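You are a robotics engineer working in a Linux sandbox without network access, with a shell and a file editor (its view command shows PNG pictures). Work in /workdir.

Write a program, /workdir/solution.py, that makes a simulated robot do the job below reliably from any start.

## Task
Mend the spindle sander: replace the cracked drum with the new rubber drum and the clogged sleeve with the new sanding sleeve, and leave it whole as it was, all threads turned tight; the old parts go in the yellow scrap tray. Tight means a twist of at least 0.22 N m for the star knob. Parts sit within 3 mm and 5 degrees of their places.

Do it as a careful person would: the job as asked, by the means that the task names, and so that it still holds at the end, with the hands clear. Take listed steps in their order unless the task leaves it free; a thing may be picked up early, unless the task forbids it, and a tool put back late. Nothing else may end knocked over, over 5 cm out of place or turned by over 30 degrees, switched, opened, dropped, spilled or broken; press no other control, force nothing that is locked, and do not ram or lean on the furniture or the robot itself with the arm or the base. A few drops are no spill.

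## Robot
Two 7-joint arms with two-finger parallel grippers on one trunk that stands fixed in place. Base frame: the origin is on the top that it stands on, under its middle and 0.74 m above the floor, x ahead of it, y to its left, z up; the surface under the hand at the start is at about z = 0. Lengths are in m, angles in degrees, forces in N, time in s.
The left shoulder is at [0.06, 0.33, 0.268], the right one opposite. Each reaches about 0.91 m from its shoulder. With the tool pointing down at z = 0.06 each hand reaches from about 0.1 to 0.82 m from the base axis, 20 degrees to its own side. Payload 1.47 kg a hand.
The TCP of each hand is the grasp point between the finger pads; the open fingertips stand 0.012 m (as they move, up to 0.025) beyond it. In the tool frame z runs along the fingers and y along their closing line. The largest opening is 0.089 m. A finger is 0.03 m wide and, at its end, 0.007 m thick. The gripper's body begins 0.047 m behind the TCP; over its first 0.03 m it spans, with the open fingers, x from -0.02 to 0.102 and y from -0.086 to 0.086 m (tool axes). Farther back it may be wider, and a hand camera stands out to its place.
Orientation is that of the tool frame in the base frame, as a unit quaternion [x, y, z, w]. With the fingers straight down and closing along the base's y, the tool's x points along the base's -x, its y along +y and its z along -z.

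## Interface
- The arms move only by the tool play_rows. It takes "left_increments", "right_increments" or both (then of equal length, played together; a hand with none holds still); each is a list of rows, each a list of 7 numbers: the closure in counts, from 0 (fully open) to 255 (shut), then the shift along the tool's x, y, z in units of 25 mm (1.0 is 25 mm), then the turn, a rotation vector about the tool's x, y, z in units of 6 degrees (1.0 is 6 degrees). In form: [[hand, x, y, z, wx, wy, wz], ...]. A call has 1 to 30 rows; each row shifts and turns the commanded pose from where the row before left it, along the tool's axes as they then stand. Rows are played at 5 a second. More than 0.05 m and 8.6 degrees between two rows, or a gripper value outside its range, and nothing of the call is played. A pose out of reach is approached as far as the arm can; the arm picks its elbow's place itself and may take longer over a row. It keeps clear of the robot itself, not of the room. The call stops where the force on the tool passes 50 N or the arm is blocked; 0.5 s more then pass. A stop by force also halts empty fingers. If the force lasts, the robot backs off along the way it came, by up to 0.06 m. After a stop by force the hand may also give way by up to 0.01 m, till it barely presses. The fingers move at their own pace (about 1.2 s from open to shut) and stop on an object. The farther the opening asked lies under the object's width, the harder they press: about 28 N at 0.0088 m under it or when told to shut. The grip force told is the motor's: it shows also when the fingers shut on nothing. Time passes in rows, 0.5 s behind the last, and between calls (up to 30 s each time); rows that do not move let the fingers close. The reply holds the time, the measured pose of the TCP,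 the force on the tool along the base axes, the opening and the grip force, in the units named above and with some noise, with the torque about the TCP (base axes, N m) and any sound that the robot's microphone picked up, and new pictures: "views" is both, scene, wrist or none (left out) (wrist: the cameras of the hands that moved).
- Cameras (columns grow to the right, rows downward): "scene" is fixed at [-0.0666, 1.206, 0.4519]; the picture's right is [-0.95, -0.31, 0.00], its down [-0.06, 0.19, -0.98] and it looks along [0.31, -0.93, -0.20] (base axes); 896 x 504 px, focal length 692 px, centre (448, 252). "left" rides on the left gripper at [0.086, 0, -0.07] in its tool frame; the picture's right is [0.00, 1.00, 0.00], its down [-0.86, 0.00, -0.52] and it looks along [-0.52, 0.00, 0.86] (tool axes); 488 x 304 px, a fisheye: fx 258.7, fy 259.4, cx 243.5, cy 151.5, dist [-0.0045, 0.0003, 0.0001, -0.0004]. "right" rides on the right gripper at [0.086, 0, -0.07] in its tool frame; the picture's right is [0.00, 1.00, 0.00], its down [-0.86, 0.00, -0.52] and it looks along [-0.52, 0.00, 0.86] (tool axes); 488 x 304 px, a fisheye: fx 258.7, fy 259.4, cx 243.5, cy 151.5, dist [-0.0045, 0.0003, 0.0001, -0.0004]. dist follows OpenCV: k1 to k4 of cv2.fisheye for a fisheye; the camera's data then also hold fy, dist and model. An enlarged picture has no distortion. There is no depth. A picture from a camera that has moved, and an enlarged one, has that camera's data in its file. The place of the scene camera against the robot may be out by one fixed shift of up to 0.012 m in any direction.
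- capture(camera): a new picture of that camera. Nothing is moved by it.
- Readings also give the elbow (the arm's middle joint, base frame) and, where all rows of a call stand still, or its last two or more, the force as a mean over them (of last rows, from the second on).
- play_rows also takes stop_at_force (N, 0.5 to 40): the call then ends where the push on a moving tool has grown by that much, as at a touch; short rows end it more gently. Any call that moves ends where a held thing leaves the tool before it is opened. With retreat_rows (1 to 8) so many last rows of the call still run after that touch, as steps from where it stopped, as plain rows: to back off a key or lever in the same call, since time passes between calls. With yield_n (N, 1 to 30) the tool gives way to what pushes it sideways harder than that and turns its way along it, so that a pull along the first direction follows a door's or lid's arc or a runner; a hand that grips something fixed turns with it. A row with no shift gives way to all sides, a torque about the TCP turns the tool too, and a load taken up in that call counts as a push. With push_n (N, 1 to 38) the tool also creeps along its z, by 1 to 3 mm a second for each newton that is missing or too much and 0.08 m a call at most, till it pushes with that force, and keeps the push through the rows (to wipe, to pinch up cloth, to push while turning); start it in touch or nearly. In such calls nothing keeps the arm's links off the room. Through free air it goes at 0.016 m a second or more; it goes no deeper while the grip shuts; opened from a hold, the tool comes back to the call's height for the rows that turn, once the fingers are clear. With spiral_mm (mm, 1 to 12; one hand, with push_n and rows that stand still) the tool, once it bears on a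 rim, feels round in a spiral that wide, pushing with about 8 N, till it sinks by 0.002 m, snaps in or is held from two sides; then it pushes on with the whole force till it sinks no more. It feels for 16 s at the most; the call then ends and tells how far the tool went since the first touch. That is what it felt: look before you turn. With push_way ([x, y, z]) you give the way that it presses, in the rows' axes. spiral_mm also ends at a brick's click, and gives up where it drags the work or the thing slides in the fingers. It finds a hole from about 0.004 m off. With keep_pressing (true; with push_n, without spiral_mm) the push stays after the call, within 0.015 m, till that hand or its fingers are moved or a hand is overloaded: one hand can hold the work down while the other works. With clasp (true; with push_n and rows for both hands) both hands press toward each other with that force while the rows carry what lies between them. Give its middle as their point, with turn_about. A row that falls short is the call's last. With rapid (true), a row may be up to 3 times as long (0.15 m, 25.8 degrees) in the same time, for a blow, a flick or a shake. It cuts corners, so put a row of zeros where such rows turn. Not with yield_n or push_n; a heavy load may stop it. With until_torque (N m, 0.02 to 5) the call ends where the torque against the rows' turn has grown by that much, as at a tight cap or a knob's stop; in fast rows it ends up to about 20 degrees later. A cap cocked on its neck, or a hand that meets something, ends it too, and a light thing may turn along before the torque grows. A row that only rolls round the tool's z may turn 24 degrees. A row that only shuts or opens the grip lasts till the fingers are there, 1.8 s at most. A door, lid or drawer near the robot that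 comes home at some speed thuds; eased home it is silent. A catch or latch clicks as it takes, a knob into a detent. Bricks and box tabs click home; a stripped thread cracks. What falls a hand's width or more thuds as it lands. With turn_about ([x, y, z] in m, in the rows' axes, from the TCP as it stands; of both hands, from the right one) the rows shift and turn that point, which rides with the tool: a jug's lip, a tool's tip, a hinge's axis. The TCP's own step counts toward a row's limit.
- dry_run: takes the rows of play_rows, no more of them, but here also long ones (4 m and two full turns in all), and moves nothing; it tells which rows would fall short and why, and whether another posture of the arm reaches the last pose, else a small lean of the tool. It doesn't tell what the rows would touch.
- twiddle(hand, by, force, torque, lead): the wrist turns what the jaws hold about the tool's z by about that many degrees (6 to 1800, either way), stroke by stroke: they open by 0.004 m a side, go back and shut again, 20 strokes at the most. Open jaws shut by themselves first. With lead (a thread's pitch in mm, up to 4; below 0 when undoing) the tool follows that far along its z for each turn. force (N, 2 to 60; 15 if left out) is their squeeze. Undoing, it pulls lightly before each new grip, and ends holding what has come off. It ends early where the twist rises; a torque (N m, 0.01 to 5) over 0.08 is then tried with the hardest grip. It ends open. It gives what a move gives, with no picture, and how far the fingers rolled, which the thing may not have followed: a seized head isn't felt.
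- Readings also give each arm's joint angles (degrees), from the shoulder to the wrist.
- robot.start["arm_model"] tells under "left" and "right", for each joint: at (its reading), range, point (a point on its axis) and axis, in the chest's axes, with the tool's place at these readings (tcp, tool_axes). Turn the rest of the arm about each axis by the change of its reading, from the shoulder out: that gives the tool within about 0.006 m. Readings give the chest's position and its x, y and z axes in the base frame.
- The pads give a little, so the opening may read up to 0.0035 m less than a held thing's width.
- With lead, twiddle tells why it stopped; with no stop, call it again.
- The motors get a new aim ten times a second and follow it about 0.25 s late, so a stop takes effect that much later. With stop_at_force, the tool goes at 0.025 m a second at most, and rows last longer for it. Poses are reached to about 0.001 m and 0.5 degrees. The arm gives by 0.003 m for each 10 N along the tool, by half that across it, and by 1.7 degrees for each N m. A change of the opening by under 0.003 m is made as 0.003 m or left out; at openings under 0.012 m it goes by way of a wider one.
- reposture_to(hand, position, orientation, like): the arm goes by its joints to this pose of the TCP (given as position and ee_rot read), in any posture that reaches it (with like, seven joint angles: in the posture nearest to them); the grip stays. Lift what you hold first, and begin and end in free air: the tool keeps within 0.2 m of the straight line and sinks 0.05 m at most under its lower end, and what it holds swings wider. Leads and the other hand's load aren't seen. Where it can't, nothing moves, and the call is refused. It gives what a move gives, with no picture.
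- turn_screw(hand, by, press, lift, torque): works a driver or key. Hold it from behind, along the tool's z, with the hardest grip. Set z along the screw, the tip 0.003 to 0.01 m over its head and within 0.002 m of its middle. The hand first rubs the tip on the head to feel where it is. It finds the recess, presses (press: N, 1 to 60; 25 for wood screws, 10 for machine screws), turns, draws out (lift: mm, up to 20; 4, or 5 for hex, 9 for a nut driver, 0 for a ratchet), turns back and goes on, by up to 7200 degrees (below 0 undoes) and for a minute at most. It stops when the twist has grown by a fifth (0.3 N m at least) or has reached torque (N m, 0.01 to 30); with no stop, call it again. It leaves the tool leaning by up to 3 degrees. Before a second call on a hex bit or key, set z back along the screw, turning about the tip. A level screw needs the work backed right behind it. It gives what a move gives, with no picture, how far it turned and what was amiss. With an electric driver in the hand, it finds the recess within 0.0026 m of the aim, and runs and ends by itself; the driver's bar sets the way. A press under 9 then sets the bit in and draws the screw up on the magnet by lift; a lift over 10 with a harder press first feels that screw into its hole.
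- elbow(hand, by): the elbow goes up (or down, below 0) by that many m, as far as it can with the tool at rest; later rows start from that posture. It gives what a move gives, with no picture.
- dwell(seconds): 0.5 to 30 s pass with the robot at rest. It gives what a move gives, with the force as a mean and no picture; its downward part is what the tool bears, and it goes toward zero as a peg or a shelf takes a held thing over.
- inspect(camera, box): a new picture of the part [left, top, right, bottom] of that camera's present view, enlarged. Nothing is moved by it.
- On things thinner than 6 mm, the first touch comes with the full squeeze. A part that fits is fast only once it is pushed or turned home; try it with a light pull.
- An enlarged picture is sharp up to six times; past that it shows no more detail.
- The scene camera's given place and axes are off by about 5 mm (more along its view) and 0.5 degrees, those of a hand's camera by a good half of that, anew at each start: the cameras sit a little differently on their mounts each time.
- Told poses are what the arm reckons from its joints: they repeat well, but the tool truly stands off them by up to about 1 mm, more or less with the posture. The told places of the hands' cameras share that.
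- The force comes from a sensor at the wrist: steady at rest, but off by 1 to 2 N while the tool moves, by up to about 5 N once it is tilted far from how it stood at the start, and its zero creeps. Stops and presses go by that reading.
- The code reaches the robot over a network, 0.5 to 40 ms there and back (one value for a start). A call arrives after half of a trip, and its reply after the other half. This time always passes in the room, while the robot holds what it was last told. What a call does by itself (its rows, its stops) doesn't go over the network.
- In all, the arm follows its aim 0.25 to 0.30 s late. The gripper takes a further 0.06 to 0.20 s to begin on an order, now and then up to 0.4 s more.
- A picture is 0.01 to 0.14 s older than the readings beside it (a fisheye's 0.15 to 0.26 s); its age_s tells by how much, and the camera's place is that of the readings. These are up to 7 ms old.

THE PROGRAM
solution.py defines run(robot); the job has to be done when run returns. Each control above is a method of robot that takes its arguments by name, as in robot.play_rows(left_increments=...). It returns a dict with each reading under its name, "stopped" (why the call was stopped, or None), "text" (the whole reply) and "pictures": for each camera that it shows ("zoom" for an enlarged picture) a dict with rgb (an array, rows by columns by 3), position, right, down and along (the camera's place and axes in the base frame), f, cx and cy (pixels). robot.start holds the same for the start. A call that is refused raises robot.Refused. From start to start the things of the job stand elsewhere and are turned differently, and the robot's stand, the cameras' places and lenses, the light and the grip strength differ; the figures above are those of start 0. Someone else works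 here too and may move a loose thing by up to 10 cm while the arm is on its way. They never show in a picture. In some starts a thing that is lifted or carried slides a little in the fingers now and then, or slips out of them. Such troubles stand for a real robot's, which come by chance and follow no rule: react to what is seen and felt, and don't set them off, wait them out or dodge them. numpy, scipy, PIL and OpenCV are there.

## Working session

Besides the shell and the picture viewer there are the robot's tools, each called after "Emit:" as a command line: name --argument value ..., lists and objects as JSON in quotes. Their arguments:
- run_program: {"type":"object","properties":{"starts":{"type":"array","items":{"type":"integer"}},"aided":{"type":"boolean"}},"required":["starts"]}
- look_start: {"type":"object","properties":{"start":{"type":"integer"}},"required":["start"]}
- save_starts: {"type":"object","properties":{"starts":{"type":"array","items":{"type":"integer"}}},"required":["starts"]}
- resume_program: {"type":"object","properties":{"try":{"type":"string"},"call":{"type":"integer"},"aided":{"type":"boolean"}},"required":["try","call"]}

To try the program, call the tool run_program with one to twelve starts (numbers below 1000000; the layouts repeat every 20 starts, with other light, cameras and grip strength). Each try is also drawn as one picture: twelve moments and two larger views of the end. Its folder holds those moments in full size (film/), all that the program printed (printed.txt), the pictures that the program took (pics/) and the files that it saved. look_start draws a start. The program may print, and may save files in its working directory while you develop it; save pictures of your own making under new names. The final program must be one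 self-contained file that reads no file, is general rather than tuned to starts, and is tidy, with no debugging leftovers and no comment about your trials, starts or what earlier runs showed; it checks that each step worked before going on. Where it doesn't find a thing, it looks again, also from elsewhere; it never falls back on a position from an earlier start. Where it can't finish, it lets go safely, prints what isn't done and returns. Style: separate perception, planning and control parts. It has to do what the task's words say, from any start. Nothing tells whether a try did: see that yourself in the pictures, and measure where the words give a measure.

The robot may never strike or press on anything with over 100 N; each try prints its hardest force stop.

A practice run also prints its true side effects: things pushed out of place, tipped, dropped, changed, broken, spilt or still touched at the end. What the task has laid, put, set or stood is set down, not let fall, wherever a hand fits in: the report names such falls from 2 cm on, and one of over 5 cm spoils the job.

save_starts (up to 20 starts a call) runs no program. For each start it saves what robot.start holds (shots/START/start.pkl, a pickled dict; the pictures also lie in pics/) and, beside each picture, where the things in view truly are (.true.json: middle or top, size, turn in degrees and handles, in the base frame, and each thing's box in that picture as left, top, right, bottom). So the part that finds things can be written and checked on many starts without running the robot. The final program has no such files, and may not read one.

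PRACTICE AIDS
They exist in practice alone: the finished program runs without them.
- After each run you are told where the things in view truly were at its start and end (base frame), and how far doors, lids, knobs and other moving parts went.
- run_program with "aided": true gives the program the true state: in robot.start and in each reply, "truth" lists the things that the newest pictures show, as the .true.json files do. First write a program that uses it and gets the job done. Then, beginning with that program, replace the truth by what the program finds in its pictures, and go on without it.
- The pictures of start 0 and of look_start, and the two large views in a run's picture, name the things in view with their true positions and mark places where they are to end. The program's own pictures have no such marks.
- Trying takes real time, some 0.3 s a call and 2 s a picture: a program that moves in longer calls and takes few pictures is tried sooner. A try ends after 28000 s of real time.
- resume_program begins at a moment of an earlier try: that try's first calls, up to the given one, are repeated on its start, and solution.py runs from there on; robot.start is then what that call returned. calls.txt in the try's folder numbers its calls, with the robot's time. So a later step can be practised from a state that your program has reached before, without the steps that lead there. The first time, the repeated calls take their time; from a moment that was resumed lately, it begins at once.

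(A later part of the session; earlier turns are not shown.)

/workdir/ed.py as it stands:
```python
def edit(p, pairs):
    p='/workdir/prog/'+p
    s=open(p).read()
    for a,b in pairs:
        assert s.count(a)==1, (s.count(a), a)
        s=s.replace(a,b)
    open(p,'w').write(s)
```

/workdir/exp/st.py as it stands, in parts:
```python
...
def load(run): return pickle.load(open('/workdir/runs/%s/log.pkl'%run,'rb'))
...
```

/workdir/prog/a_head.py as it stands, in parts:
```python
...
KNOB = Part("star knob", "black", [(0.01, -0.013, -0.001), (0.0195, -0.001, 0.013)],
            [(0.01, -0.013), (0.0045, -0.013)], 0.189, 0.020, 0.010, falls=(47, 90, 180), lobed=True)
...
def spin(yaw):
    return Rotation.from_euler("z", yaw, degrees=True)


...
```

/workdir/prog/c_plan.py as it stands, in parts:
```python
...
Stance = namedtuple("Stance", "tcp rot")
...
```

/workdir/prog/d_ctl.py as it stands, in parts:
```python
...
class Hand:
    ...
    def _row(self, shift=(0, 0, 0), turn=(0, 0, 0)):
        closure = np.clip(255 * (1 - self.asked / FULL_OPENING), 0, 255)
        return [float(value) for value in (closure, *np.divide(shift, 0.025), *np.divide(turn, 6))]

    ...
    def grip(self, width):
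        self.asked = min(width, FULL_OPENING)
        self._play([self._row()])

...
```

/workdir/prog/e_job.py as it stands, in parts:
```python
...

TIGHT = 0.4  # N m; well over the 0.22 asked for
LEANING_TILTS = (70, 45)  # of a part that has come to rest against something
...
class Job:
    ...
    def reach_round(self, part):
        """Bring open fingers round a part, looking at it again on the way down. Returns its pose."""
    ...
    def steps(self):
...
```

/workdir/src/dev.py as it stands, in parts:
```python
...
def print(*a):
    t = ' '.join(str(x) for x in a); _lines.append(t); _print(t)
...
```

```bash
cd /workdir && cat prog/d_ctl.py && cat exp/x_loose.py && cat exp/t9.py
```

```text
# ======================================================================================
# Control
# ======================================================================================

class Hand:
    """One arm with its gripper and camera."""

    def __init__(self, robot, side):
        self.robot, self.side = robot, side
        self.sense = 1 if side == "right" else -1  # of its joints' turns about the vertical
        self.mount = np.zeros(6)  # the camera's mount error
        self.spindle = None  # the spindle's place by this arm's own reckoning, once it is calibrated
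        self.held = None
        self.hitch = None  # why the last rows did not run to their end
        self._read(robot.start)
        self.aim = self.stance  # the commanded stance, from which rows go on
        self.asked = min(self.opening, FULL_OPENING)

    def _read(self, reply):
        def reading(name):
            return reply[self.side + "_" + name]

        self.stance = Stance(np.array(reading("position")), Rotation.from_quat(reading("ee_rot")))
        self.opening, self.squeeze = reading("opening"), reading("grasp_force")
        forearm = reading("joint angles")[4]
        self.flip = np.sign(forearm) * (abs(forearm) > 110)  # which way the wrist is flipped, or zero
        return reply

    def _row(self, shift=(0, 0, 0), turn=(0, 0, 0)):
        closure = np.clip(255 * (1 - self.asked / FULL_OPENING), 0, 255)
        return [float(value) for value in (closure, *np.divide(shift, 0.025), *np.divide(turn, 6))]

    def _rows(self, stances, step, turn):
        """Rows from the present aim through the stances. The wrist never goes round by the back."""
        rows, start = [], self.aim
        for end in stances:
            swing = (twist_of(self.side, end) - twist_of(self.side, start)
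                     + wrap(easy_yaw(self.side, end.tcp) - easy_yaw(self.side, start.tcp)))
            rest = (start.rot.inv() * spin(-swing) * end.rot).as_rotvec(degrees=True)
            count = int(np.ceil(max(np.linalg.norm(end.tcp - start.tcp) / step,
                                    (abs(swing) + np.linalg.norm(rest)) / turn, 1e-6)))
            before = start.rot
            for k in range(1, count + 1):
                after = spin(swing * k / count) * start.rot * Rotation.from_rotvec(rest * k / count, degrees=True)
                rows.append(self._row(before.inv().apply(end.tcp - start.tcp) / count,
                                      (before.inv() * after).as_rotvec(degrees=True)))
                before = after
            start = end
        return rows

    def _play(self, rows, **options):
        """Play rows. Returns whether they ran to their end."""
        for first in range(0, len(rows), 30):
            reply = self._read(self.robot.play_rows(**{self.side + "_increments": rows[first:first + 30]}, **options))
            self.hitch = reply["stopped"] or next((key for key in reply if "out of reach" in key), None)
            if self.hitch:
                self.aim = self.stance
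                return False
        return True

    def reaches(self, stances):
        rows = self._rows(stances, 0.25, 70)
        return "every row is in reach" in self.robot.dry_run(**{self.side + "_increments": rows[:30]})

    def move(self, *stances, step=0.03):
        """Move through free air, from where the tool is measured to be, and come to rest."""
        self.aim = self.stance
        rows = self._rows(stances, step, 8) + [self._row()] * 2
        self.aim = stances[-1]
        if not self._play(rows):
            kind = OutOfReach if "out of reach" in self.hitch else Trouble
            raise kind("the %s hand was stopped on its way (%s)" % (self.side, self.hitch))

    def ease(self, *stances, force, step=0.004):
        """Move slowly and stop at a touch. Returns whether the hand got there."""
        rows = self._rows(stances, step, 8)
        self.aim = stances[-1]
        return self._play(rows, stop_at_force=force)

    def descend(self, stance):
        """Go gently to a stance at which nothing should be touched, and come to rest."""
        if not self.ease(stance, force=6, step=0.005):
            raise Trouble("the %s hand was stopped on its way down (%s)" % (self.side, self.hitch))
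        self.move(stance)

    def is_resisted(self, shift, force, step):
        """Move slowly by a shift. Returns whether a force ended the move."""
        self.ease(Stance(self.aim.tcp + shift, self.aim.rot), force=force, step=step)
        return "force" in (self.hitch or "")

    def holds_fast(self):
        """Pull lightly on what the fingers hold. Returns whether it resists."""
        return self.is_resisted(0.004 * UP, 4, 0.002)

    def feel_in(self, force):
        """Press down and feel round in a small spiral for the way in."""
        way = [float(value) for value in self.aim.rot.inv().apply(-UP)]
        self._play([self._row()] * 5, push_n=force, spiral_mm=4, push_way=way)
        self.aim = self.stance

    def roll(self, degrees, **options):
        """Turn an upright tool about its own axis; positive is clockwise from above."""
        count = int(np.ceil(abs(degrees) / 24))
        self.aim = Stance(self.aim.tcp, self.aim.rot * spin(degrees))
        return self._play([self._row(turn=(0, 0, degrees / count))] * count, **options)

    def tighten(self, torque):
        """Screw on what is between the fingers. Returns whether the torque was reached."""
        reply = self.robot.twiddle(hand=self.side, by=720, force=30, torque=torque, lead=THREAD_PITCH * 1000)
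        self._read(reply)
        self.aim, self.asked = self.stance, self.opening
        return "torque asked for" in (reply["stopped"] or "")

    def grip(self, width):
        self.asked = min(width, FULL_OPENING)
        self._play([self._row()])

    def feel_for(self, width):
        """Close step by step from a width, till the fingers press firmly on something."""
        for step in np.arange(width, 0.012, -0.004):
            if self.squeeze < 17:
                self.grip(step)

    def grips(self, width=None):
        """Whether the fingers press on something; if a width is given, on something about that wide."""
        return self.squeeze > 3 and (width is None or -0.007 < self.opening - width < 0.005)

    def rise(self):
        """Go up till the hand is high over everything; straight up at first, unless the arm is stretched."""
        if self.stance.tcp[2] < SWING_Z - 0.01:
            stretched = apart(self.aim.tcp, ARM_BASES[self.side]) > SWING_RADII[1]
            straight = 0.0 if stretched else max(SWING_Z - 0.1 - self.aim.tcp[2], 0.0)
            self.move(raised(self.aim, straight), aloft(self.side, self.aim))

    def _repose(self, stance, flip, bend):
        """Go to a stance with the wrist bent so far; by the joints where the arm finds a way."""
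        roll = -self.sense * twist_of(self.side, stance)
        like = [self.sense * wrap(easy_yaw(self.side, stance.tcp) - 180), -15, 0, 110,
                160 * flip, -bend if flip else bend, roll - 160 * flip]
        with suppress(self.robot.Refused):
            self._read(self.robot.reposture_to(hand=self.side, position=stance.tcp.tolist(),
                                               orientation=stance.rot.as_quat().tolist(),
                                               like=[float(angle) for angle in like]))
        self.move(stance)

    def swing_to(self, stance, flipped=False):
        """Go high over the bench into an easy posture.

        With the wrist flipped, the hand hangs on the near side of the forearm and gets closer to its own base.
        """
        self.rise()
        flip = np.copysign(flipped, -self.sense * twist_of(self.side, stance))
        if flip != self.flip:
            halfway = straight_wrist(self.side, -90 * self.sense * (self.flip or flip))
            self.move(halfway)
            self._repose(halfway, flip, 25)
        self._repose(stance, flip, 85)

    def unflip(self):
        if self.flip:
            self.swing_to(lookouts(self.side)[0])

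    def _view(self, picture):
        return View(picture, self.stance.tcp, self.stance.rot, self.opening, self.mount)

    def first_view(self):
        return self._view(self.robot.start["pictures"][self.side])

    def look(self):
        return self._view(self.robot.capture(camera=self.side)["pictures"][self.side])

    def zoom(self, centres, radius):
        """An enlarged picture of what lies within a radius of the given points."""
        right, down, along = self.stance.rot.apply(CAMERA_AXES)
        wide = self._view(dict(self.robot.start["pictures"][self.side], right=right, down=down, along=along))
        pixels = wide.project(np.reshape(centres, (-1, 1, 3)) + radius * np.array([right, -right, down, -down]))
        low, high = pixels.min((0, 1)), pixels.max((0, 1))
        size = np.array(wide.rgb.shape[1::-1])
        side = int(np.clip((high - low).max(), 60, size.min()))
        corner = np.clip((low + high - side) / 2, 0, size - side).astype(int).tolist()
        box = corner + [value + side for value in corner]
        return self._view(self.robot.inspect(camera=self.side, box=box)["pictures"]["zoom"])



# ---- development test: how much twist the tightened knob takes
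def _run(robot):
    job = Job(robot)
    for name, step in job.steps(): step()
    pose = job.reach_round(KNOB); hand = job.hand
    hand.grip(KNOB.width - KNOB.squeeze)
    r0 = robot.dwell(seconds=1)[hand.side + '_moment'][2]
    out = []
    for k in range(24):
        hand.aim = Stance(hand.aim.tcp, hand.aim.rot * spin(-1.0))
        rep = robot.play_rows(**{hand.side + '_increments': [hand._row(turn=(0, 0, -1.0)), hand._row(), hand._row()]})
        out.append(round(rep[hand.side + '_moment'][2] - r0, 2))
    print('LOOSEN', out)
import pickle,sys,numpy as np
from scipy.spatial.transform import Rotation
for run in sys.argv[1:]:
    L=pickle.load(open('runs/%s/log.pkl'%run,'rb'))
    tw=[i for i,e in enumerate(L) if e[1]=='twiddle'][-1]
    def yaw(d): 
        R=Rotation.from_quat(d['right_ee_rot']).as_matrix(); return np.degrees(np.arctan2(-R[0,1],R[1,1]))
    def ky(e): return e[5]['star knob']['yaw']
    print(run,'before twiddle knob yaw',ky(L[tw-1]),'M',L[tw-1][4]['right_moment'][2],'after',ky(L[tw+3]),{k:v for k,v in L[tw][4].items() if k in('fingers rolled','strokes')})
    print('   ',' '.join('%.1f/%g/%.2f'%(yaw(e[4]),ky(e),e[4]['right_moment'][2]) for e in L[-26:-10]))
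```

```bash
cd /workdir && cat prog/c_plan.py
```

```text
# ======================================================================================
# Planning
# ======================================================================================

Held = namedtuple("Held", "part pose")  # the pose is in the tool frame
Stance = namedtuple("Stance", "tcp rot")

SPARE = 0.02  # kept under the hand and its load on the way
SWING_Z, SWING_RADII = 0.38, (0.2, 0.55)  # an arm changes its posture at least so high, and so far from its base
FOLDED_GAP = 0.205  # the least distance from shoulder to wrist, unless the wrist is flipped
ELBOW_ROOM = 0.245  # kept between the tool and the other arm's base
BENCH_AHEAD = 0.32  # the hands keep to the bench within this much beyond the spindle
MAX_TWIST = 135.0  # of the wrist, either way from its middle
MAX_LEAN = 25.0  # of the tool, for work on the spindle
RIGHTING_LEANS = (-55.0, 78.0)  # the tool's least and most lean when it stands a fallen part up

RIGID_POINTS = np.vstack([  # of the camera, the palm and the wrist, in the tool frame
    grid_of(np.linspace(0.04, 0.11, 6), [-0.034, -0.012, 0.012, 0.034], [-0.047, -0.1]),
    grid_of([-0.04, 0.04], np.linspace(-0.06, 0.06, 7), [-0.077]),
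    *(circle(0.06, -back, 12) for back in (0.12, 0.18, 0.24, 0.31))])


def body_points(opening):
    knuckles = grid_of([-0.022, 0.0, 0.022], np.linspace(-1, 1, 13) * (opening / 2 + 0.046), [-0.047])
    return np.vstack([knuckles, RIGID_POINTS])


def finger_points(opening):
    gap, tip = opening / 2, fingertip(opening)
    rows = [(gap, tip), (gap + 0.009, tip), (gap + 0.018, tip - 0.025), (gap + 0.035, tip - 0.05)]
    return np.array([(x, side * y, z) for x in (-0.016, 0, 0.016) for side in (1, -1) for y, z in rows])


def hand_points(opening, held=None):
    """Points that span a hand and its load, in the tool frame."""
    points = [body_points(opening), finger_points(opening)]
    if held:
        points += [hull(held.part, held.pose), ends_of(held.part, held.pose)]
    return np.vstack(points)


def downward(yaw, lean=0.0):
    """The tool pointing down with its fingers level; a positive lean raises the camera's side."""
    return spin(yaw) * Rotation.from_euler("y", 180.0 + lean, degrees=True)


def yaw_of(rot):
    return bearing_of(rot.apply([0, 1, 0])) - 90.0


def lean_of(rot):
    x, _, z = rot.as_matrix()[2]
    return np.degrees(np.arctan2(x, -z))


def easy_yaw(side, place):
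    """The tool's yaw at which the wrist is in the middle of its range."""
    return bearing_of(np.asarray(place)[:2] - ARM_BASES[side]) + 180.0


def twist_of(side, stance):
    return wrap(yaw_of(stance.rot) - easy_yaw(side, stance.tcp))


def twisted(side, tcp, twist, lean=0.0):
    """The stance at a place with the wrist at a twist."""
    return Stance(np.asarray(tcp, float), downward(easy_yaw(side, tcp) + twist, lean))


def twist_range(side, place, span=2 * MAX_TWIST):
    """The least and most twist at a place, no more than a span apart, with the camera clear of both arms."""
    twists = np.arange(-MAX_TWIST, MAX_TWIST + 1, 5.0)
    angles = np.radians(easy_yaw(side, place) + twists)
    cameras = np.asarray(place)[:2] - 0.11 * np.column_stack([np.cos(angles), np.sin(angles)])
    clear = np.min([apart(cameras, base) for base in ARM_BASES.values()], axis=0) > 0.155
    runs = np.split(twists[clear], np.flatnonzero(np.diff(twists[clear]) > 5) + 1)
    low, high = max(runs, key=len)[[0, -1]] if clear.any() else (0.0, 0.0)
    half = min(span, high - low) / 2
    middle = np.clip(0.0, low + half, high - half)
    return middle - half, middle + half


def eye_of(stance):
    return stance.tcp + stance.rot.apply(CAMERA_PLACE)


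def other_side(side):
    return "left" if side == "right" else "right"


def wrist_gap(side, stance):
    """How far the wrist is from the shoulder. Under FOLDED_GAP the elbow cannot fold far enough."""
    return np.linalg.norm(stance.tcp - stance.rot.apply([0, 0, 0.247]) - at(ARM_BASES[side], SHOULDER_Z))


def strokes(side, spindle, knob, way):
    """The twists at which the wrist begins and ends each stroke on the knob, ten turns in all.

    way is 1 to undo and -1 to tighten. Each stroke begins with the pads on two pairs of lobes.
    """
    first, last = twist_range(side, spindle)[::way]
    lobe, turned = bearing_of(knob.frame[:, 0]) - easy_yaw(side, spindle), 0.0
    while turned < 3600:
        start = first + way * (way * (lobe - first) % 60)
        yield start, last
        lobe, turned = last, turned + max(abs(last - start), 30)


def encloses(part, pose, points):
    """Whether any of the points lies in the solid of a part."""
    local = (points - pose.centre) @ pose.frame
    off, height = apart(local, [0, 0]), local[:, 2]
    return any(((part.bore < off) & (off < radius) & (low + 0.002 < height) & (height < high - 0.002)).any()
               for radius, low, high in part.barrels)


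def into_tool(pose, stance):
    return Pose(stance.rot.inv().apply(pose.centre - stance.tcp), stance.rot.inv().as_matrix() @ pose.frame)


def out_of_tool(pose, stance):
    return Pose(stance.tcp + stance.rot.apply(pose.centre), stance.rot.as_matrix() @ pose.frame)


def is_skew(held):
    """Whether the pads are not parallel to the part's axis, so that no lean of the tool stands it up."""
    return abs(held.pose.frame[1, 2]) > 0.2


def righting_lean(held):
    """The tool's lean at which the held part stands as it does in the sander."""
    x, _, z = held.pose.frame[:, 2]
    middle = np.mean(RIGHTING_LEANS)
    lean = wrap(np.degrees(np.arctan2(x, -z)) - middle, 180 if held.part.reversible else 360) + middle
    return 0.0 if is_skew(held) else lean


def set_down_leans(held, lean):
    """The tool's leans at which to put its load down, best first; one is the lean at which it was taken."""
    wanted = np.clip(righting_lean(held), *RIGHTING_LEANS)
    return (lean, 0.0) if is_skew(held) else (wanted, min(wanted, 60.0), lean)


def is_square(part, pose, stance):
    """Whether a part that is taken in a stance is ready to be fitted."""
    return max(tilt_of(part, pose), abs(lean_of(stance.rot))) < MAX_LEAN and apart(stance.tcp, pose.centre) < 0.004


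def pads_meet(part, pose):
    """Whether the pads come near enough to the axis of a part whose pose is given in the tool frame."""
    x, _, z = np.linspace(*ends_of(part, pose), 7).T
    return np.hypot(np.maximum(np.abs(x) - 0.015, 0), np.maximum(z - fingertip(part.width) + 0.002, 0)).min() < 0.006


def stance_over(held, rot, place, foot_z):
    """The stance that has the held part over a place, with its lowest point at a height."""
    depth = depth_below_centre(held.part, rot.as_matrix() @ held.pose.frame)
    return Stance(at(place, foot_z + depth) - rot.apply(held.pose.centre), rot)


def raised(stance, by):
    return Stance(stance.tcp + by * UP, stance.rot)


def breadth(part, pose):
    """The width between the pads of a part whose pose is given in the tool frame."""
    return extent(part, pose.frame[1, 2]) + extent(part, -pose.frame[1, 2])


def open_width(part, pose):
    return min(breadth(part, pose) + 0.022, FULL_OPENING)


def shifted_with(part, old, new, stance):
    """A stance that was planned for one pose of a part, moved along to another."""
    if is_lying(part, new):
        turn = spin(wrap(bearing_of(new.frame[:, 2]) - bearing_of(old.frame[:, 2]), 180))
    else:
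        turn = spin(wrap(bearing_of(new.frame[:, 0]) - bearing_of(old.frame[:, 0]), 60) * part.lobed)
    return Stance(new.centre + turn.apply(stance.tcp - old.centre), turn * stance.rot)


def relaxed(side, stance):
    """A stance a little nearer to the middle of the arm's reach, with less twist and lean."""
    twist = twist_of(side, stance)
    twist += np.clip(np.mean(twist_range(side, stance.tcp)) - twist, -24, 24)
    outward = apart(stance.tcp, ARM_BASES[side]) - 0.3
    inward = spin(easy_yaw(side, stance.tcp)).apply([np.clip(outward, -0.02, 0.02), 0, 0])
    return twisted(side, stance.tcp + inward, twist, lean_of(stance.rot) / 2)


def aloft(side, stance):
    """A stance high over another, moved in or out to where the arm is neither stretched nor folded."""
    outward = stance.tcp[:2] - ARM_BASES[side]
    radius = np.linalg.norm(outward)
    return Stance(at(ARM_BASES[side] + outward * np.clip(radius, *SWING_RADII) / radius, SWING_Z), stance.rot)


def by_posture(side, stances):
    """The stances in groups that one posture of the arm serves, each with whether its wrist is flipped."""
    groups = {}
    for stance in stances:
        flip = np.copysign(wrist_gap(side, stance) < FOLDED_GAP, twist_of(side, stance))
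        if not flip or abs(lean_of(stance.rot)) < MAX_LEAN:
            groups.setdefault(flip, []).append(stance)
    return [(groups[flip], bool(flip)) for flip in sorted(groups, key=abs)]


def parking(side):
    """Where an idle hand waits, out of the other's way."""
    return twisted(side, at(ARM_BASES[side] + [0.205, 0.26 if side == "left" else -0.26], 0.42), 0.0)


def straight_wrist(side, twist):
    """A stance with the tool nearly in line with the forearm, so that the wrist flips with little swing."""
    outward = spin(easy_yaw(side, lookouts(side)[0].tcp) - 180)
    stance = twisted(side, at(ARM_BASES[side], 0.42) + outward.apply([0.52, 0, 0]), twist)
    return Stance(stance.tcp, Rotation.from_rotvec(outward.apply([0, -52, 0]), degrees=True) * stance.rot)


def lookouts(side):
    """Stances from which a hand's camera sees its half of the bench."""
    sign = 1 if side == "left" else -1
    posts = [((0.37, 0.10), 180), ((0.30, 0.12), 60), ((0.38, 0.36), 180), ((0.28, 0.45), 100), ((0.25, 0.0), 170)]
    return [Stance(np.array([x, sign * y, 0.43]), downward(sign * yaw)) for (x, y), yaw in posts]


class Scene:
    """What is known of the workplace, and the stances and routes that it allows."""

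    def __init__(self):
        self.relief = Relief()
        self.spindle = self.table = self.tray = None
        self.poses = {}  # of the parts that are at rest and whose place is known
        self.variety = 0  # how freely stances are picked; it grows so that a failed one isn't just repeated
        self._random = np.random.default_rng(0)

    def on_spindle(self, pose):
        return apart(pose.centre, self.spindle) < 0.008 and pose.centre[2] > TABLE_Z + 0.025

    def at_spindle(self, pose):
        return apart(pose.centre, self.spindle) < 0.036

    def move_spindle(self, place):
        """Note a better place for the spindle, and so for what is on it."""
        for part, pose in self.poses.items():
            if self.on_spindle(pose):
                self.poses[part] = Pose(at(place, pose.centre[2]), pose.frame)
        self.spindle = place

    def in_tray(self, pose):
        return within(self.tray, pose.centre, -0.015) and pose.centre[2] < TRAY_RIM_Z + 0.005

    def is_seated(self, part, pose):
        return (apart(pose.centre, self.spindle) < 0.0025 and abs(pose.centre[2] - part.seat) < 0.0028
                and tilt_of(part, pose) < 4)

    def floor(self, point):
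        """The height of the surface under a point."""
        if within(self.table, point) and point[2] > TABLE_Z:
            return TABLE_Z
        return TRAY_FLOOR_Z if within(self.tray, point) else 0.0

    def in_sight(self, eye, points):
        """Whether the points show from the eye, or the sander's table hides them."""
        share = np.clip((TABLE_Z - points[..., 2:]) / (eye[2] - points[..., 2:]), 0, 1)
        return (points[..., 2] >= TABLE_Z) | ~within(self.table, points + share * (eye - points))

    def is_hidden(self, part, stance):
        """Whether the sander's table hides much of a part from the camera."""
        return self.in_sight(eye_of(stance), hull(part, self.poses[part])).mean() < 0.7

    def supports(self, eye, around, radius):
        """Points of the surfaces that a part may rest on, within a radius and in sight of the eye."""
        points = level_grid(0.004, 0.0).reshape(-1, 3)
        points = points[(apart(points, around) < radius) & (points[:, 0] < self.spindle[0] + BENCH_AHEAD)]
        top = at([0, 0], TABLE_Z) + points[within(self.table, points) & (apart(points, self.spindle) > 0.03)]
        points = points[~within(self.table, points, -0.01)]
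        points[:, 2] = TRAY_FLOOR_Z * within(self.tray, points)
        free = self.in_sight(eye, points + 0.025 * UP)
        free &= within(self.tray, points, -0.012) | ~within(self.tray, points, 0.008)
        for foot in (np.zeros(2), *ARM_BASES.values()):
            free &= apart(points, foot) > 0.07
        return np.vstack([top, points[free]])

    def bodies(self, ignoring):
        """The spindle and the known parts but one, each as points that span it."""
        shaft = at(self.spindle, 0.0) + np.vstack([circle(0.008, z, 8) for z in (TABLE_Z, STUD_TOP_Z)])
        return [shaft] + [hull(part, pose, 0.002) for part, pose in self.poses.items() if part is not ignoring]

    def skyline(self, points, ignoring=None):
        """The height of whatever stands at the points, leaving out one part."""
        height = self.relief.height(points)
        for pose in self.poses.values():
            height = np.where(apart(points, pose.centre) < 0.055, 0.0, height)
        for box, top in ((self.table, TABLE_Z), (self.tray, TRAY_RIM_Z)):
            height = np.where(within(box, points, 0.04), np.minimum(height, top), height)
        height = np.where(within(self.tray, points, 0.005), TRAY_RIM_Z, height)
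        height = np.where(within(self.tray, points, -0.012), TRAY_FLOOR_Z, height)
        height = np.where(within(self.table, points, 0.008), TABLE_Z, height)
        height = np.where(apart(points, self.spindle) < 0.016, STUD_TOP_Z, height)
        for part, pose in self.poses.items():
            if part is not ignoring:
                spread = np.hypot(part.radius, part.half) if is_lying(part, pose) else part.radius
                near = apart(points, pose.centre) < spread + 0.008
                height = np.where(near, np.maximum(height, top_of(part, pose)), height)
        return height

    def room_under(self, stance, tool_points, ignoring=None):
        points = stance.tcp + stance.rot.apply(tool_points)
        return (points[:, 2] - self.skyline(points, ignoring)).min()

    def clearance(self, stance, opening, ignoring=None):
        """The room that a stance leaves; fingertips are allowed right down to the surface."""
        if self.room_under(stance, finger_points(opening), ignoring) < -0.003:
            return 0.0
        return min(self.room_under(stance, body_points(opening), ignoring), SPARE)

    def is_plausible(self, part, pose):
        """Whether a part could be there: not sunk, afloat or run through by the spindle, nor a print on a tall thing."""
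        foot = pose.centre[2] - depth_below_centre(part, pose.frame)
        if pose.centre[2] < TABLE_Z:
            tall = self.skyline(pose.centre + circle(0.03, 0.0, 12), part) > TABLE_Z + 0.01
            return foot > -0.005 and tall.sum() < 3
        shaft = grid_of(*self.spindle[:, None], np.arange(TABLE_Z, STUD_TOP_Z, 0.002))
        support = STUD_TOP_Z if apart(pose.centre, self.spindle) < part.radius else TABLE_Z + 0.006
        return TABLE_Z - 0.004 < foot < support + 0.004 and not encloses(part, pose, shaft)

    def way_out(self, part, pose):
        """The level shift that takes a part on the bench out from under the table's edge."""
        axes = spin(self.table.yaw).as_matrix()[:, :2]
        local = (hull(part, pose) - at(self.table.centre, 0.0)) @ axes
        shifts = np.maximum(self.table.half + 0.006 - np.abs(local).min(0), 0) * np.sign(local.mean(0))
        least = np.abs(shifts).argmin()
        return axes[:, least] * shifts[least] * (pose.centre[2] < TABLE_Z)

    def route(self, side, start, goal, points):
        """Stances that lead up, round the arm's base, as low as is safe for the points, and down to the goal.

        A tool that leans far is brought more upright for the way.
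        """
        base = ARM_BASES[side]
        ends = np.array([[apart(end.tcp, base), bearing_of(end.tcp[:2] - base), twist_of(side, end),
                          np.clip(lean_of(end.rot), -MAX_LEAN, MAX_LEAN)] for end in (start, goal)])
        way = [twisted(side, at(base, 0.0) + spin(bearing).apply([radius, 0, 0]), twist, lean)
               for radius, bearing, twist, lean in np.linspace(*ends, 61)]
        safe = SPARE - min(self.room_under(stance, points)
                           for stance in way + [raised(end, -end.tcp[2]) for end in (start, goal)])
        legs = int(np.clip(np.ceil(abs(ends[1, 1] - ends[0, 1]) / 25), 1, 6))
        heights = np.linspace(max(safe, start.tcp[2]), max(safe, goal.tcp[2]), legs + 1)
        way = [raised(stance, z) for stance, z in zip(way[::60 // legs], heights)]
        return [Stance(way[0].tcp, start.rot), *way, Stance(way[-1].tcp, goal.rot), goal]

    def sides_for(self, place, preferred):
        """The hands that have room to work at a place: the nearer first, but on the table the preferred one."""
        sides = sorted(ARM_BASES, key=lambda side: apart(place, ARM_BASES[side]))
        if within(self.table, place):
            sides = [preferred, other_side(preferred)]
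        return [side for side in sides if apart(place, ARM_BASES[other_side(side)]) > ELBOW_ROOM]

    def ranked(self, side, options, target=None):
        """The stances that leave room, best first. options: (stance, opening, extra cost); target: a part to take."""
        rated = []
        for stance, opening, cost in options:
            twist, (low, high) = twist_of(side, stance), twist_range(side, stance.tcp)
            elbow_room = apart(stance.tcp, ARM_BASES[other_side(side)]) - ELBOW_ROOM
            room = self.clearance(stance, opening, target) if low <= twist <= high and elbow_room > 0 else -1.0
            if room > 0:
                cost += (abs(twist) / 40 + abs(lean_of(stance.rot)) / 4 + 500 * (SPARE - room)
                         + 100 * max(0.24 - wrist_gap(side, stance), 0) + 30 * max(0.07 - elbow_room, 0))
                cost += 6 if target and self.is_hidden(target, raised(stance, 0.04)) else 0
                rated.append((cost + self.variety * self._random.random(), stance))
        return [stance for _, stance in sorted(rated, key=lambda item: item[0])]

    def overlooks(self, side, place, height, points):
        """Stances that look down on a place from up to three sides, from a height or from as low as there is room."""
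        low, high = twist_range(side, place, 200)
        foot = at(place, self.floor(at(place, SWING_Z)))
        stances = [twisted(side, foot + height * UP, twist) for twist in ((low + high) / 2, low, high)]
        stances = [raised(stance, max(SPARE - self.room_under(stance, points), 0.0)) for stance in stances]
        return sorted(stances, key=lambda stance: not self.in_sight(eye_of(stance), foot))

    def grasp(self, part, pose, rot):
        """The stance in which a tool so turned takes the part."""
        lean = lean_of(rot)
        if tilt_of(part, pose) < 25 and abs(lean) < MAX_LEAN:
            return Stance(pose.centre + part.reach * UP, rot)
        _, low, high = max(part.barrels)
        middle = pose.centre + pose.frame[:, 2] * (low + high) / 2
        tip = fingertip(2 * part.radius)
        lowest = rot.apply([[-0.015, 0, tip], [0.015, 0, tip]])[:, 2].min()
        sunk = max(self.floor(pose.centre) + 0.0045 - middle[2] - lowest, 0.0)
        way = rot.apply([-0.012 * np.clip(lean / 30, -1, 1), 0, tip])
        return Stance(middle + way * sunk / way[2], rot)

    def grasps(self, side, part):
        """Stances to take a part in. One that has fallen is taken so that the wrist can right it."""
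        pose, options = self.poses[part], []
        if is_lying(part, pose):
            yaws = bearing_of(pose.frame[:, 2]) + np.array([0, 180])
        elif part.lobed:
            yaws = bearing_of(pose.frame[:, 0]) + np.arange(0, 360, 60)
        else:
            yaws = easy_yaw(side, pose.centre) + np.arange(0, 360, 15)
        if tilt_of(part, pose) > 25:
            leans = range(-30, 61, 10)
        else:
            leans = (10, 0, -5, -10, -15, -20) if part.reversible else (0, -8)
        for yaw, lean, rise in grid_of(yaws, leans, part.rises):
            stance = raised(self.grasp(part, pose, downward(yaw, lean)), rise)
            in_tool = into_tool(pose, stance)
            later = abs(righting_lean(Held(part, in_tool)))
            options.append((stance, open_width(part, in_tool), max(later - MAX_LEAN, 0) / 2 + 400 * rise))
        return self.ranked(side, options, part)

    def rough_grasps(self, side, part):
        """Stances that get some hold on a part in a tight place: at any angle, and off its middle."""
        pose, options = self.poses[part], []
        for yaw, lean in grid_of(self.table.yaw + np.arange(0, 360, 15), (-20, -10, 0, 20, 35, 50)):
            centred = self.grasp(part, pose, downward(yaw, lean))
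            for shift in grid_of(np.arange(-0.024, 0.025, 0.006), [0.0], part.rises):
                stance = Stance(centred.tcp + spin(yaw).apply(shift), centred.rot)
                in_tool = into_tool(pose, stance)
                if pads_meet(part, in_tool):
                    slant = abs(np.sin(2 * np.arcsin(np.clip(in_tool.frame[1, 2], -1, 1))))
                    options.append((stance, open_width(part, in_tool), 400 * np.linalg.norm(shift) + 8 * slant))
        return self.ranked(side, options, part)

    def set_downs(self, side, held, box, floor_z, lean):
        """Stances that put the held part on a free spot of a box, off its middle.

        A part that is left lying points at the spindle, which leaves the knuckles room to take it again.
        """
        margin, options = held.part.radius + (0.008 if box is self.table else 0.022), []
        for local in grid_of(*(np.linspace(margin - half, half - margin, 7) for half in box.half), [0.0]):
            spot, to_edge = box.centre + spin(box.yaw).apply(local)[:2], min(box.half - np.abs(local[:2]))
            others = [apart(spot, pose.centre) for pose in self.poses.values()] + [apart(spot, self.spindle)]
            if min(others) < 0.062 or apart(spot, box.centre) < 0.035:
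                continue
            to_fetch = [apart(spot, pose.centre) for part, pose in self.poses.items() if part in NEW_PARTS]
            cost = (30 * max(0.085 - min(others), 0) + 50 * max(0.05 - to_edge, 0)
                    + 10 * max(0.25 - min(to_fetch, default=1.0), 0))
            across = spin(bearing_of(spot - self.spindle)).apply([0, 1, 0])
            for yaw in easy_yaw(side, spot) + np.arange(0, 360, 30):
                stance = stance_over(held, downward(yaw, lean), spot, floor_z)
                astray = abs(stance.rot.apply(held.pose.frame[:, 2]) @ across)
                options.append((stance, open_width(*held), cost + 10 * astray))
        return self.ranked(side, options)

    def fittings(self, side, held, twist):
        """Stances that hold the part upright just over the stud, nearest to a twist of the wrist first."""
        twists = sorted(np.linspace(*twist_range(side, self.spindle), 9),
                        key=lambda other: abs(other - twist) + 10 * self.variety * self._random.random())
        rots = [twisted(side, at(self.spindle, 0.0), other, righting_lean(held)).rot for other in twists]
        return [stance_over(held, rot, self.spindle, STUD_TOP_Z + 0.008) for rot in rots]
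```

```bash
cd /workdir && python3 - <<'E'
from ed import edit
edit('e_job.py', [("TIGHT = 0.4  #", "TIGHT = 0.55  #")])
E
cat > exp/x_loose.py <<'E'


# ---- development test: how much twist the tightened knob takes
def _run(robot):
    job = Job(robot)
    for name, step in job.steps(): step()
    pose = job.reach_round(KNOB); hand = job.hand
    r0 = robot.dwell(seconds=1)[hand.side + '_moment'][2]
    hand.grip(KNOB.width - KNOB.squeeze)
    r1 = robot.dwell(seconds=1)[hand.side + '_moment'][2]
    out = []
    for k in range(30):
        hand.aim = Stance(hand.aim.tcp, hand.aim.rot * spin(-1.0))
        rep = robot.play_rows(**{hand.side + '_increments': [hand._row(turn=(0, 0, -1.0)), hand._row(), hand._row()]})
        out.append(round(rep[hand.side + '_moment'][2] - r0, 2))
    print('LOOSEN', r0, r1, out)
E
./build.sh dev exp/x_loose.py; cat src/dev.py
```

```text
1973 solution.py


# ---------------------------------------------------------------- development wrapper
import pickle as _pk
class _Spy:
    def __init__(s, robot):
        s._r = robot; s.start = robot.start; s.Refused = robot.Refused; s.n = 0; s.log = []; s.truth = {}; s.tag = ''
        s._shown = {}
        s._keep('start', {}, robot.start)
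    def _keep(s, name, kw, rep):
        for t in rep.get('truth', []):
            if 'centre' in t: s.truth[t['name']] = t
        d = {k: v for k, v in rep.items() if k not in ('pictures', 'text')}
        if rep.get('pictures'):
            d['pictures'] = {c: {**{k: v for k, v in p.items() if k != 'rgb'}, 'png': cv2.imencode('.png', p['rgb'])[1]} for c, p in rep['pictures'].items()}
            job = _JOBS[-1] if _JOBS else None
            if job and hasattr(job, 'hand'):
                h, sc = job.hand, job.scene
                d['state'] = dict(side=h.side, mount=h.mount.copy(), tcp=h.stance.tcp.copy(), quat=h.stance.rot.as_quat(), opening=h.opening,
                                  spindle=sc.spindle, table=sc.table and tuple(sc.table), tray=sc.tray and tuple(sc.tray),
                                  poses={p.name: tuple(v) for p, v in sc.poses.items()}, held=h.held and (h.held.part.name, tuple(h.held.pose)),
                                  relief=sc.relief.heights.astype(np.float16))
        s.log.append((s.n, name, kw, s.tag, d, {k: dict(v) for k, v in s.truth.items()}))
    def __getattr__(s, name):
        f = getattr(s._r, name)
        def call(**kw):
            rep = f(**kw); s.n += 1; s._keep(name, kw, rep)
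            side = kw.get('hand') or ('left' if 'left_increments' in kw else 'right' if 'right_increments' in kw else None)
            ex = {k: v for k, v in rep.items() if not k.startswith(('left_', 'right_', 'chest', 'text', 'pictures', 'time_s', 'stopped', 'truth', 'every row')) and 'joints allow' not in k}
            opt = {k: v for k, v in kw.items() if not k.endswith('increments') and k not in ('hand', 'position', 'orientation', 'like')}
            if name == 'dry_run':
                if ex: _log('  #%d dry %s' % (s.n, str(ex)[:150]))
            elif side:
                R = Rotation.from_quat(rep[side + '_ee_rot']).as_matrix()
                _log('  #%d %s %s %s t%.0f p%s yaw%.0f F%s M%s o%.4f g%.0f J%s %s %s' % (s.n, side[0], name[:7], opt or '', rep['time_s'], rep[side + '_position'], np.degrees(np.arctan2(-R[0, 1], R[1, 1])), rep[side + '_contact_force'], rep[side + '_moment'], rep[side + '_opening'], rep[side + '_grasp_force'], [int(j) for j in rep[side + '_joint angles']], (rep['stopped'] or '')[:110], ex or ''))
                for t in rep.get('truth', []):
                    if 'centre' not in t or 'board' in t['name']: continue
                    key = (tuple(t['centre']), t['tilt'])
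                    if t['name'] in s._shown and s._shown[t['name']] != key:
                        _log('        T %s %s yaw %s tilt %s  in tool %s' % (t['name'], t['centre'], t['yaw'], t['tilt'], np.round(1000 * R.T @ (np.array(t['centre']) - rep[side + '_position']), 1)))
                    s._shown[t['name']] = key
            else:
                _log('  #%d %s %s %s' % (s.n, name, s.tag, opt))
            return rep
        return call
_lines = []
_JOBS = []
_job_init = Job.__init__
def _init(self, robot):
    _JOBS.append(self); _job_init(self, robot)
Job.__init__ = _init
def _log(t): _lines.append(t)
_exams = []
_examine = Job.examine
def _examine_logged(self, part, pose, off):
    import sys
    view, fit = _examine(self, part, pose, off)
    spy = self.hand.robot; t = spy.truth.get(part.name)
    f = sys._getframe(1); chain = []
    while f and len(chain) < 6: chain.append(f.f_code.co_name); f = f.f_back
    chain = [c for c in chain if c[0] != '<']
    err = t and np.linalg.norm(np.array(t['centre']) - fit.centre)
    _exams.append((spy.n, part.name, tuple(pose), tuple(fit), chain, t))
    _log('      E %s %s tilt %.0f m%.2f b%.2f c%.2f err %s %s' % (part.name, fit.centre.round(3), tilt_of(part, fit), match_of(view, part, fit), match_of(view, part, fit, BOLD), colour_share(view, part, fit), t and int(err * 1000), '/'.join(chain[:4])))
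    return view, fit
Job.examine = _examine_logged
_print = print
def print(*a):
    t = ' '.join(str(x) for x in a); _lines.append(t); _print(t)
_run = run
def run(robot):
    spy = _Spy(robot)
    try: _run(spy)
    finally:
        open('log.txt', 'w').write('\n'.join(_lines) + '\n')
        _pk.dump(spy.log, open('log.pkl', 'wb')); _pk.dump(_exams, open('exams.pkl', 'wb'))
```

Emit:
run_program --starts '[137,138,127]' --aided true

```text
start 137: the program ran to its end; ended at 689 s after 428 calls; force stops 0; side effects: ss knob is still touched; picture: runs/038_start137/film.png
truly, at the start (base frame, m): new rubber drum middle [0.166, 0.236, 0.03], turned 98.0 degrees; new sanding sleeve middle [0.304, 0.265, 0.03], turned -27.0 degrees; clamp washer middle [0.215, 0.03, 0.17], turned -90.0 degrees; star knob middle [0.215, 0.03, 0.189], turned -90.0 degrees; clogged sleeve middle [0.215, 0.03, 0.134], turned -90.0 degrees; yellow scrap tray top [0.22, -0.225, 0.004], turned -90.0 degrees; leaflet middle [0.453, -0.298, 0.133], turned -89.0 degrees
truly, at the end (base frame, m): new rubber drum middle [0.215, 0.03, 0.134], turned 44.0 degrees; new sanding sleeve middle [0.214, 0.029, 0.134], turned -78.0 degrees; clamp washer middle [0.215, 0.031, 0.17], turned -90.0 degrees; star knob middle [0.215, 0.03, 0.189], turned 135.0 degrees; cracked drum middle [0.241, -0.258, 0.034], turned -135.0 degrees; clogged sleeve middle [0.252, -0.178, 0.034], turned -118.0 degrees; yellow scrap tray top [0.22, -0.225, 0.004], turned -90.0 degrees; spindle sander middle [0.22, 0.03, 0.093], turned -90.0 degrees; yellow scrap tray middle [0.22, -0.225, 0.018], turned -90.0 degrees; leaflet middle [0.453, -0.298, 0.133], turned -89.0 degrees
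LOOSEN 0.01 0.09 [-0.5, -0.49, -0.1, 0.03, -0.39, 0.06, -0.2, -0.06, -0.15, -0.27, -0.26, -0.19, -0.27, -0.18, -0.08, -0.22, -0.15, -0.16, -0.12, -0.17, -0.13, -0.1, -0.09, -0.07, -0.11, -0.12, -0.06, -0.1, -0.07, -0.09]

start 138: the program ran to its end; ended at 673 s after 426 calls; force stops 0; side effects: ss knob is still touched; picture: runs/038_start138/film.png
truly, at the start (base frame, m): new rubber drum middle [0.107, 0.194, 0.03], turned -139.0 degrees; new sanding sleeve middle [0.261, 0.093, 0.03], turned 64.0 degrees; clamp washer middle [0.265, -0.07, 0.17], turned -90.0 degrees; star knob middle [0.265, -0.07, 0.189], turned -90.0 degrees; clogged sleeve middle [0.265, -0.07, 0.134], turned -90.0 degrees; yellow scrap tray top [0.27, -0.325, 0.004], turned -90.0 degrees; spindle sander middle [0.27, -0.07, 0.093], turned -90.0 degrees; leaflet middle [0.589, -0.337, 0.133], turned -91.0 degrees; yellow scrap tray middle [0.27, -0.325, 0.018], turned -90.0 degrees
truly, at the end (base frame, m): new rubber drum middle [0.265, -0.07, 0.134], turned -129.0 degrees; new sanding sleeve middle [0.266, -0.07, 0.134], turned -83.0 degrees; clamp washer middle [0.265, -0.07, 0.17], turned -92.0 degrees; star knob middle [0.265, -0.07, 0.189], turned 120.0 degrees; cracked drum middle [0.305, -0.371, 0.034], turned -151.0 degrees; clogged sleeve middle [0.293, -0.291, 0.034], turned -131.0 degrees; yellow scrap tray top [0.27, -0.325, 0.004], turned -90.0 degrees; spindle sander middle [0.27, -0.07, 0.093], turned -90.0 degrees; yellow scrap tray middle [0.27, -0.325, 0.018], turned -90.0 degrees; leaflet middle [0.589, -0.337, 0.133], turned -91.0 degrees
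LOOSEN 0.0 -0.02 [-0.09, -0.13, -0.35, -0.45, 0.12, -0.48, 0.01, -0.01, 0.09, -0.31, 0.18, 0.14, -0.12, -0.14, -0.21, 0.02, -0.14, 0.0, -0.16, -0.13, -0.08, -0.16, -0.11, -0.11, -0.13, -0.07, -0.09, -0.08, -0.09, -0.06]

start 127: the program ran to its end; ended at 664 s after 422 calls; force stops 0; side effects: ss knob is still touched; picture: runs/038_start127/film.png
truly, at the start (base frame, m): new rubber drum middle [0.257, 0.127, 0.03], turned -147.0 degrees; new sanding sleeve middle [0.328, 0.238, 0.03], turned -1.0 degrees; clamp washer middle [0.265, -0.07, 0.17], turned -90.0 degrees; star knob middle [0.265, -0.07, 0.189], turned -90.0 degrees; clogged sleeve middle [0.265, -0.07, 0.134], turned -90.0 degrees; yellow scrap tray top [0.27, -0.325, 0.004], turned -90.0 degrees; leaflet middle [0.531, -0.176, 0.133], turned -98.0 degrees; spindle sander middle [0.27, -0.07, 0.093], turned -90.0 degrees; yellow scrap tray middle [0.27, -0.325, 0.018], turned -90.0 degrees
truly, at the end (base frame, m): new rubber drum middle [0.265, -0.07, 0.134], turned 102.0 degrees; new sanding sleeve middle [0.266, -0.07, 0.134], turned -45.0 degrees; clamp washer middle [0.266, -0.07, 0.17], turned -91.0 degrees; star knob middle [0.265, -0.07, 0.189], turned 115.0 degrees; cracked drum middle [0.306, -0.375, 0.034], turned -152.0 degrees; clogged sleeve middle [0.293, -0.297, 0.034], turned -127.0 degrees; spindle sander middle [0.27, -0.07, 0.093], turned -90.0 degrees; leaflet middle [0.531, -0.176, 0.133], turned -98.0 degrees; yellow scrap tray middle [0.27, -0.325, 0.018], turned -90.0 degrees
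LOOSEN -0.02 -0.04 [-0.51, -0.51, -0.07, 0.09, -0.56, -0.43, -0.2, 0.16, -0.48, -0.37, -0.18, 0.05, 0.2, 0.14, 0.11, 0.06, 0.05, -0.06, -0.02, -0.01, 0.0, -0.11, -0.1, -0.08, 0.04, -0.15, -0.17, -0.1, -0.1, -0.08]
```

```bash
cd /workdir && for r in 038_start137 038_start138 038_start127; do grep -n -B3 -A3 twiddle runs/$r/log.txt | cut -c1-330; echo; done; grep -il "crack" runs/038*/log.txt; python3 - <<'E'
import pickle
for r in ['038_start137','038_start138','038_start127']:
    L=pickle.load(open('runs/%s/log.pkl'%r,'rb'))
    print(r,[(e[0],e[1],k,v) for e in L for k,v in e[4].items() if 'sound' in k or 'heard' in k])
E
```

```text
450-  #375 r play_ro  t611 p[0.2147, 0.0299, 0.2107] yaw-9 F[-2.4, -1.0, 0.7] M[0.02, -0.04, 0.03] o0.0391 g25 J[66, -13, 0, 134, 0, 59, -104]  
451-  #376 r play_ro {'until_torque': 0.1} t613 p[0.2153, 0.0295, 0.2099] yaw130 F[-0.7, -1.7, 1.3] M[0.08, -0.07, -0.15] o0.0391 g25 J[41, -15, 24, 134, 6, 59, 111] stopped in row 10 (right hand): the torque grew by the amount asked; the commanded pose is now the measured on 
452-        T star knob [0.215, 0.03, 0.189] yaw 130.0 tilt 0  in tool [-0.6 -0.1 20.9]
453:  #377 r twiddle {'by': 720, 'force': 30, 'torque': 0.55, 'lead': 1.25} t627 p[0.2153, 0.0295, 0.2095] yaw107 F[-0.3, -0.2, 0.4] M[0.03, -0.03, 0.0] o0.0581 g0 J[37, -15, 27, 134, 8, 60, 132] the twist at the wrist rose to the torque asked for {'fingers rolled': 10.0, 'strokes': 2}
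454-  #378 r play_ro  t628 p[0.2153, 0.0295, 0.2095] yaw107 F[-0.3, -0.3, 0.5] M[0.03, -0.04, 0.0] o0.0612 g0 J[37, -15, 27, 134, 8, 60, 132]  
455-  #379 r play_ro  t630 p[0.2147, 0.0298, 0.2599] yaw107 F[-0.3, -0.5, 0.0] M[0.06, -0.03, 0.0] o0.0612 g0 J[37, -17, 26, 127, 8, 68, 132]  
456-  #380 inspect  {'camera': 'right', 'box': [186, 95, 295, 204]}

445-  #373 r play_ro  t594 p[0.2655, -0.0695, 0.2104] yaw-24 F[-0.1, -0.6, 0.5] M[0.03, 0.03, 0.01] o0.0393 g25 J[72, -27, -19, 144, -9, 62, -96]  
446-  #374 r play_ro {'until_torque': 0.1} t598 p[0.265, -0.0693, 0.2091] yaw120 F[-0.6, 0.2, 0.4] M[0.03, -0.02, -0.1] o0.0393 g25 J[32, -27, 17, 145, 9, 61, 103] stopped in row 10 (right hand): the torque grew by the amount asked; the commanded pose is now the measured on 
447-        T star knob [0.265, -0.07, 0.189] yaw 120.0 tilt 0  in tool [ 0.7  0.4 20.1]
448:  #375 r twiddle {'by': 720, 'force': 30, 'torque': 0.55, 'lead': 1.25} t612 p[0.2651, -0.0693, 0.2088] yaw92 F[-0.2, -0.2, 0.3] M[0.04, -0.03, 0.0] o0.0580 g0 J[26, -28, 22, 145, 12, 61, 129] the twist at the wrist rose to the torque asked for {'fingers rolled': 10.0, 'strokes': 2}
449-  #376 r play_ro  t613 p[0.2651, -0.0693, 0.2088] yaw92 F[-0.2, -0.3, 0.2] M[0.05, -0.03, 0.0] o0.0608 g0 J[26, -28, 22, 145, 12, 61, 129]  
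450-  #377 r play_ro  t615 p[0.2657, -0.0699, 0.2593] yaw92 F[-0.2, -0.3, 0.1] M[0.04, -0.05, 0.0] o0.0608 g0 J[26, -30, 21, 138, 11, 70, 129]  
451-  #378 inspect  {'camera': 'right', 'box': [186, 102, 293, 209]}

442-  #369 r play_ro  t586 p[0.2645, -0.0695, 0.2107] yaw-24 F[-2.0, -1.0, 0.1] M[-0.13, 0.13, -0.03] o0.0393 g25 J[66, -26, -13, 144, -6, 61, -98]  
443-  #370 r play_ro {'until_torque': 0.1} t588 p[0.2651, -0.0705, 0.2101] yaw111 F[1.9, 1.9, -0.6] M[-0.27, 0.5, -0.17] o0.0393 g26 J[26, -28, 23, 144, 12, 62, 109] stopped in row 10 (right hand): the torque grew by the amount asked; the commanded pose is now the measured on 
444-        T star knob [0.265, -0.07, 0.189] yaw 111.0 tilt 0  in tool [-0.5 -0.1 21.1]
445:  #371 r twiddle {'by': 720, 'force': 30, 'torque': 0.55, 'lead': 1.25} t601 p[0.2652, -0.0705, 0.2095] yaw87 F[0.6, 0.3, -0.8] M[-0.03, 0.09, -0.03] o0.0579 g0 J[20, -29, 27, 144, 15, 63, 131] the twist at the wrist rose to the torque asked for {'fingers rolled': 10.0, 'strokes': 2}
446-  #372 r play_ro  t603 p[0.2652, -0.0705, 0.2095] yaw87 F[0.7, 0.3, -0.7] M[-0.04, 0.1, -0.02] o0.0612 g0 J[20, -29, 27, 144, 15, 63, 131]  
447-  #373 r play_ro  t605 p[0.2645, -0.0699, 0.2597] yaw87 F[0.7, 0.5, -0.6] M[-0.06, 0.1, -0.02] o0.0612 g0 J[20, -31, 25, 137, 14, 72, 131]  
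448-  #374 inspect  {'camera': 'right', 'box': [186, 97, 296, 207]}

runs/038_start127/log.txt
runs/038_start137/log.txt
runs/038_start138/log.txt
038_start137 []
038_start138 []
038_start127 []
```

```bash
cd /workdir && grep -ho "{'[a-z ]*': '[^']*'}" runs/03*/log.txt | sort | uniq -c | sort -rn | head -20; grep -h "thud\|click\|cracks" runs/03*/log.txt | head -3 | cut -c1-400
```

```text
   1206 {'camera': 'right'}
   1032 {'camera': 'left'}
     99 {'stops so far': '4, the hardest at 69 N'}
     63 {'stops so far': '1, the hardest at 68 N'}
     51 {'stops so far': '5, the hardest at 69 N'}
     26 {'stops so far': '2, the hardest at 68 N'}
     22 {'stops so far': '3, the hardest at 68 N'}
     14 {'heard': 'thud'}
      2 {'heard': 'thud, thud'}
  #316 r play_ro  t436 p[0.2482, -0.0689, 0.2612] yaw-127 F[-0.1, 0.1, 0.4] M[0.0, -0.04, 0.01] o0.0548 g0 J[28, -33, 21, 139, 12, 71, -10]  {'heard': 'thud'}
  #744 r play_ro  t1202 p[0.2431, -0.16, 0.2348] yaw-137 F[-0.7, -0.1, 0.3] M[0.03, -0.1, 0.01] o0.0495 g0 J[50, -46, -6, 153, -4, 73, 5]  {'heard': 'thud'}
  #183 r play_ro  t274 p[0.2403, -0.1437, 0.1747] yaw-164 F[-0.4, 0.8, 0.0] M[-0.12, -0.04, 0.01] o0.0549 g0 J[19, -44, 25, 159, 19, 63, 12]  {'heard': 'thud'}
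```

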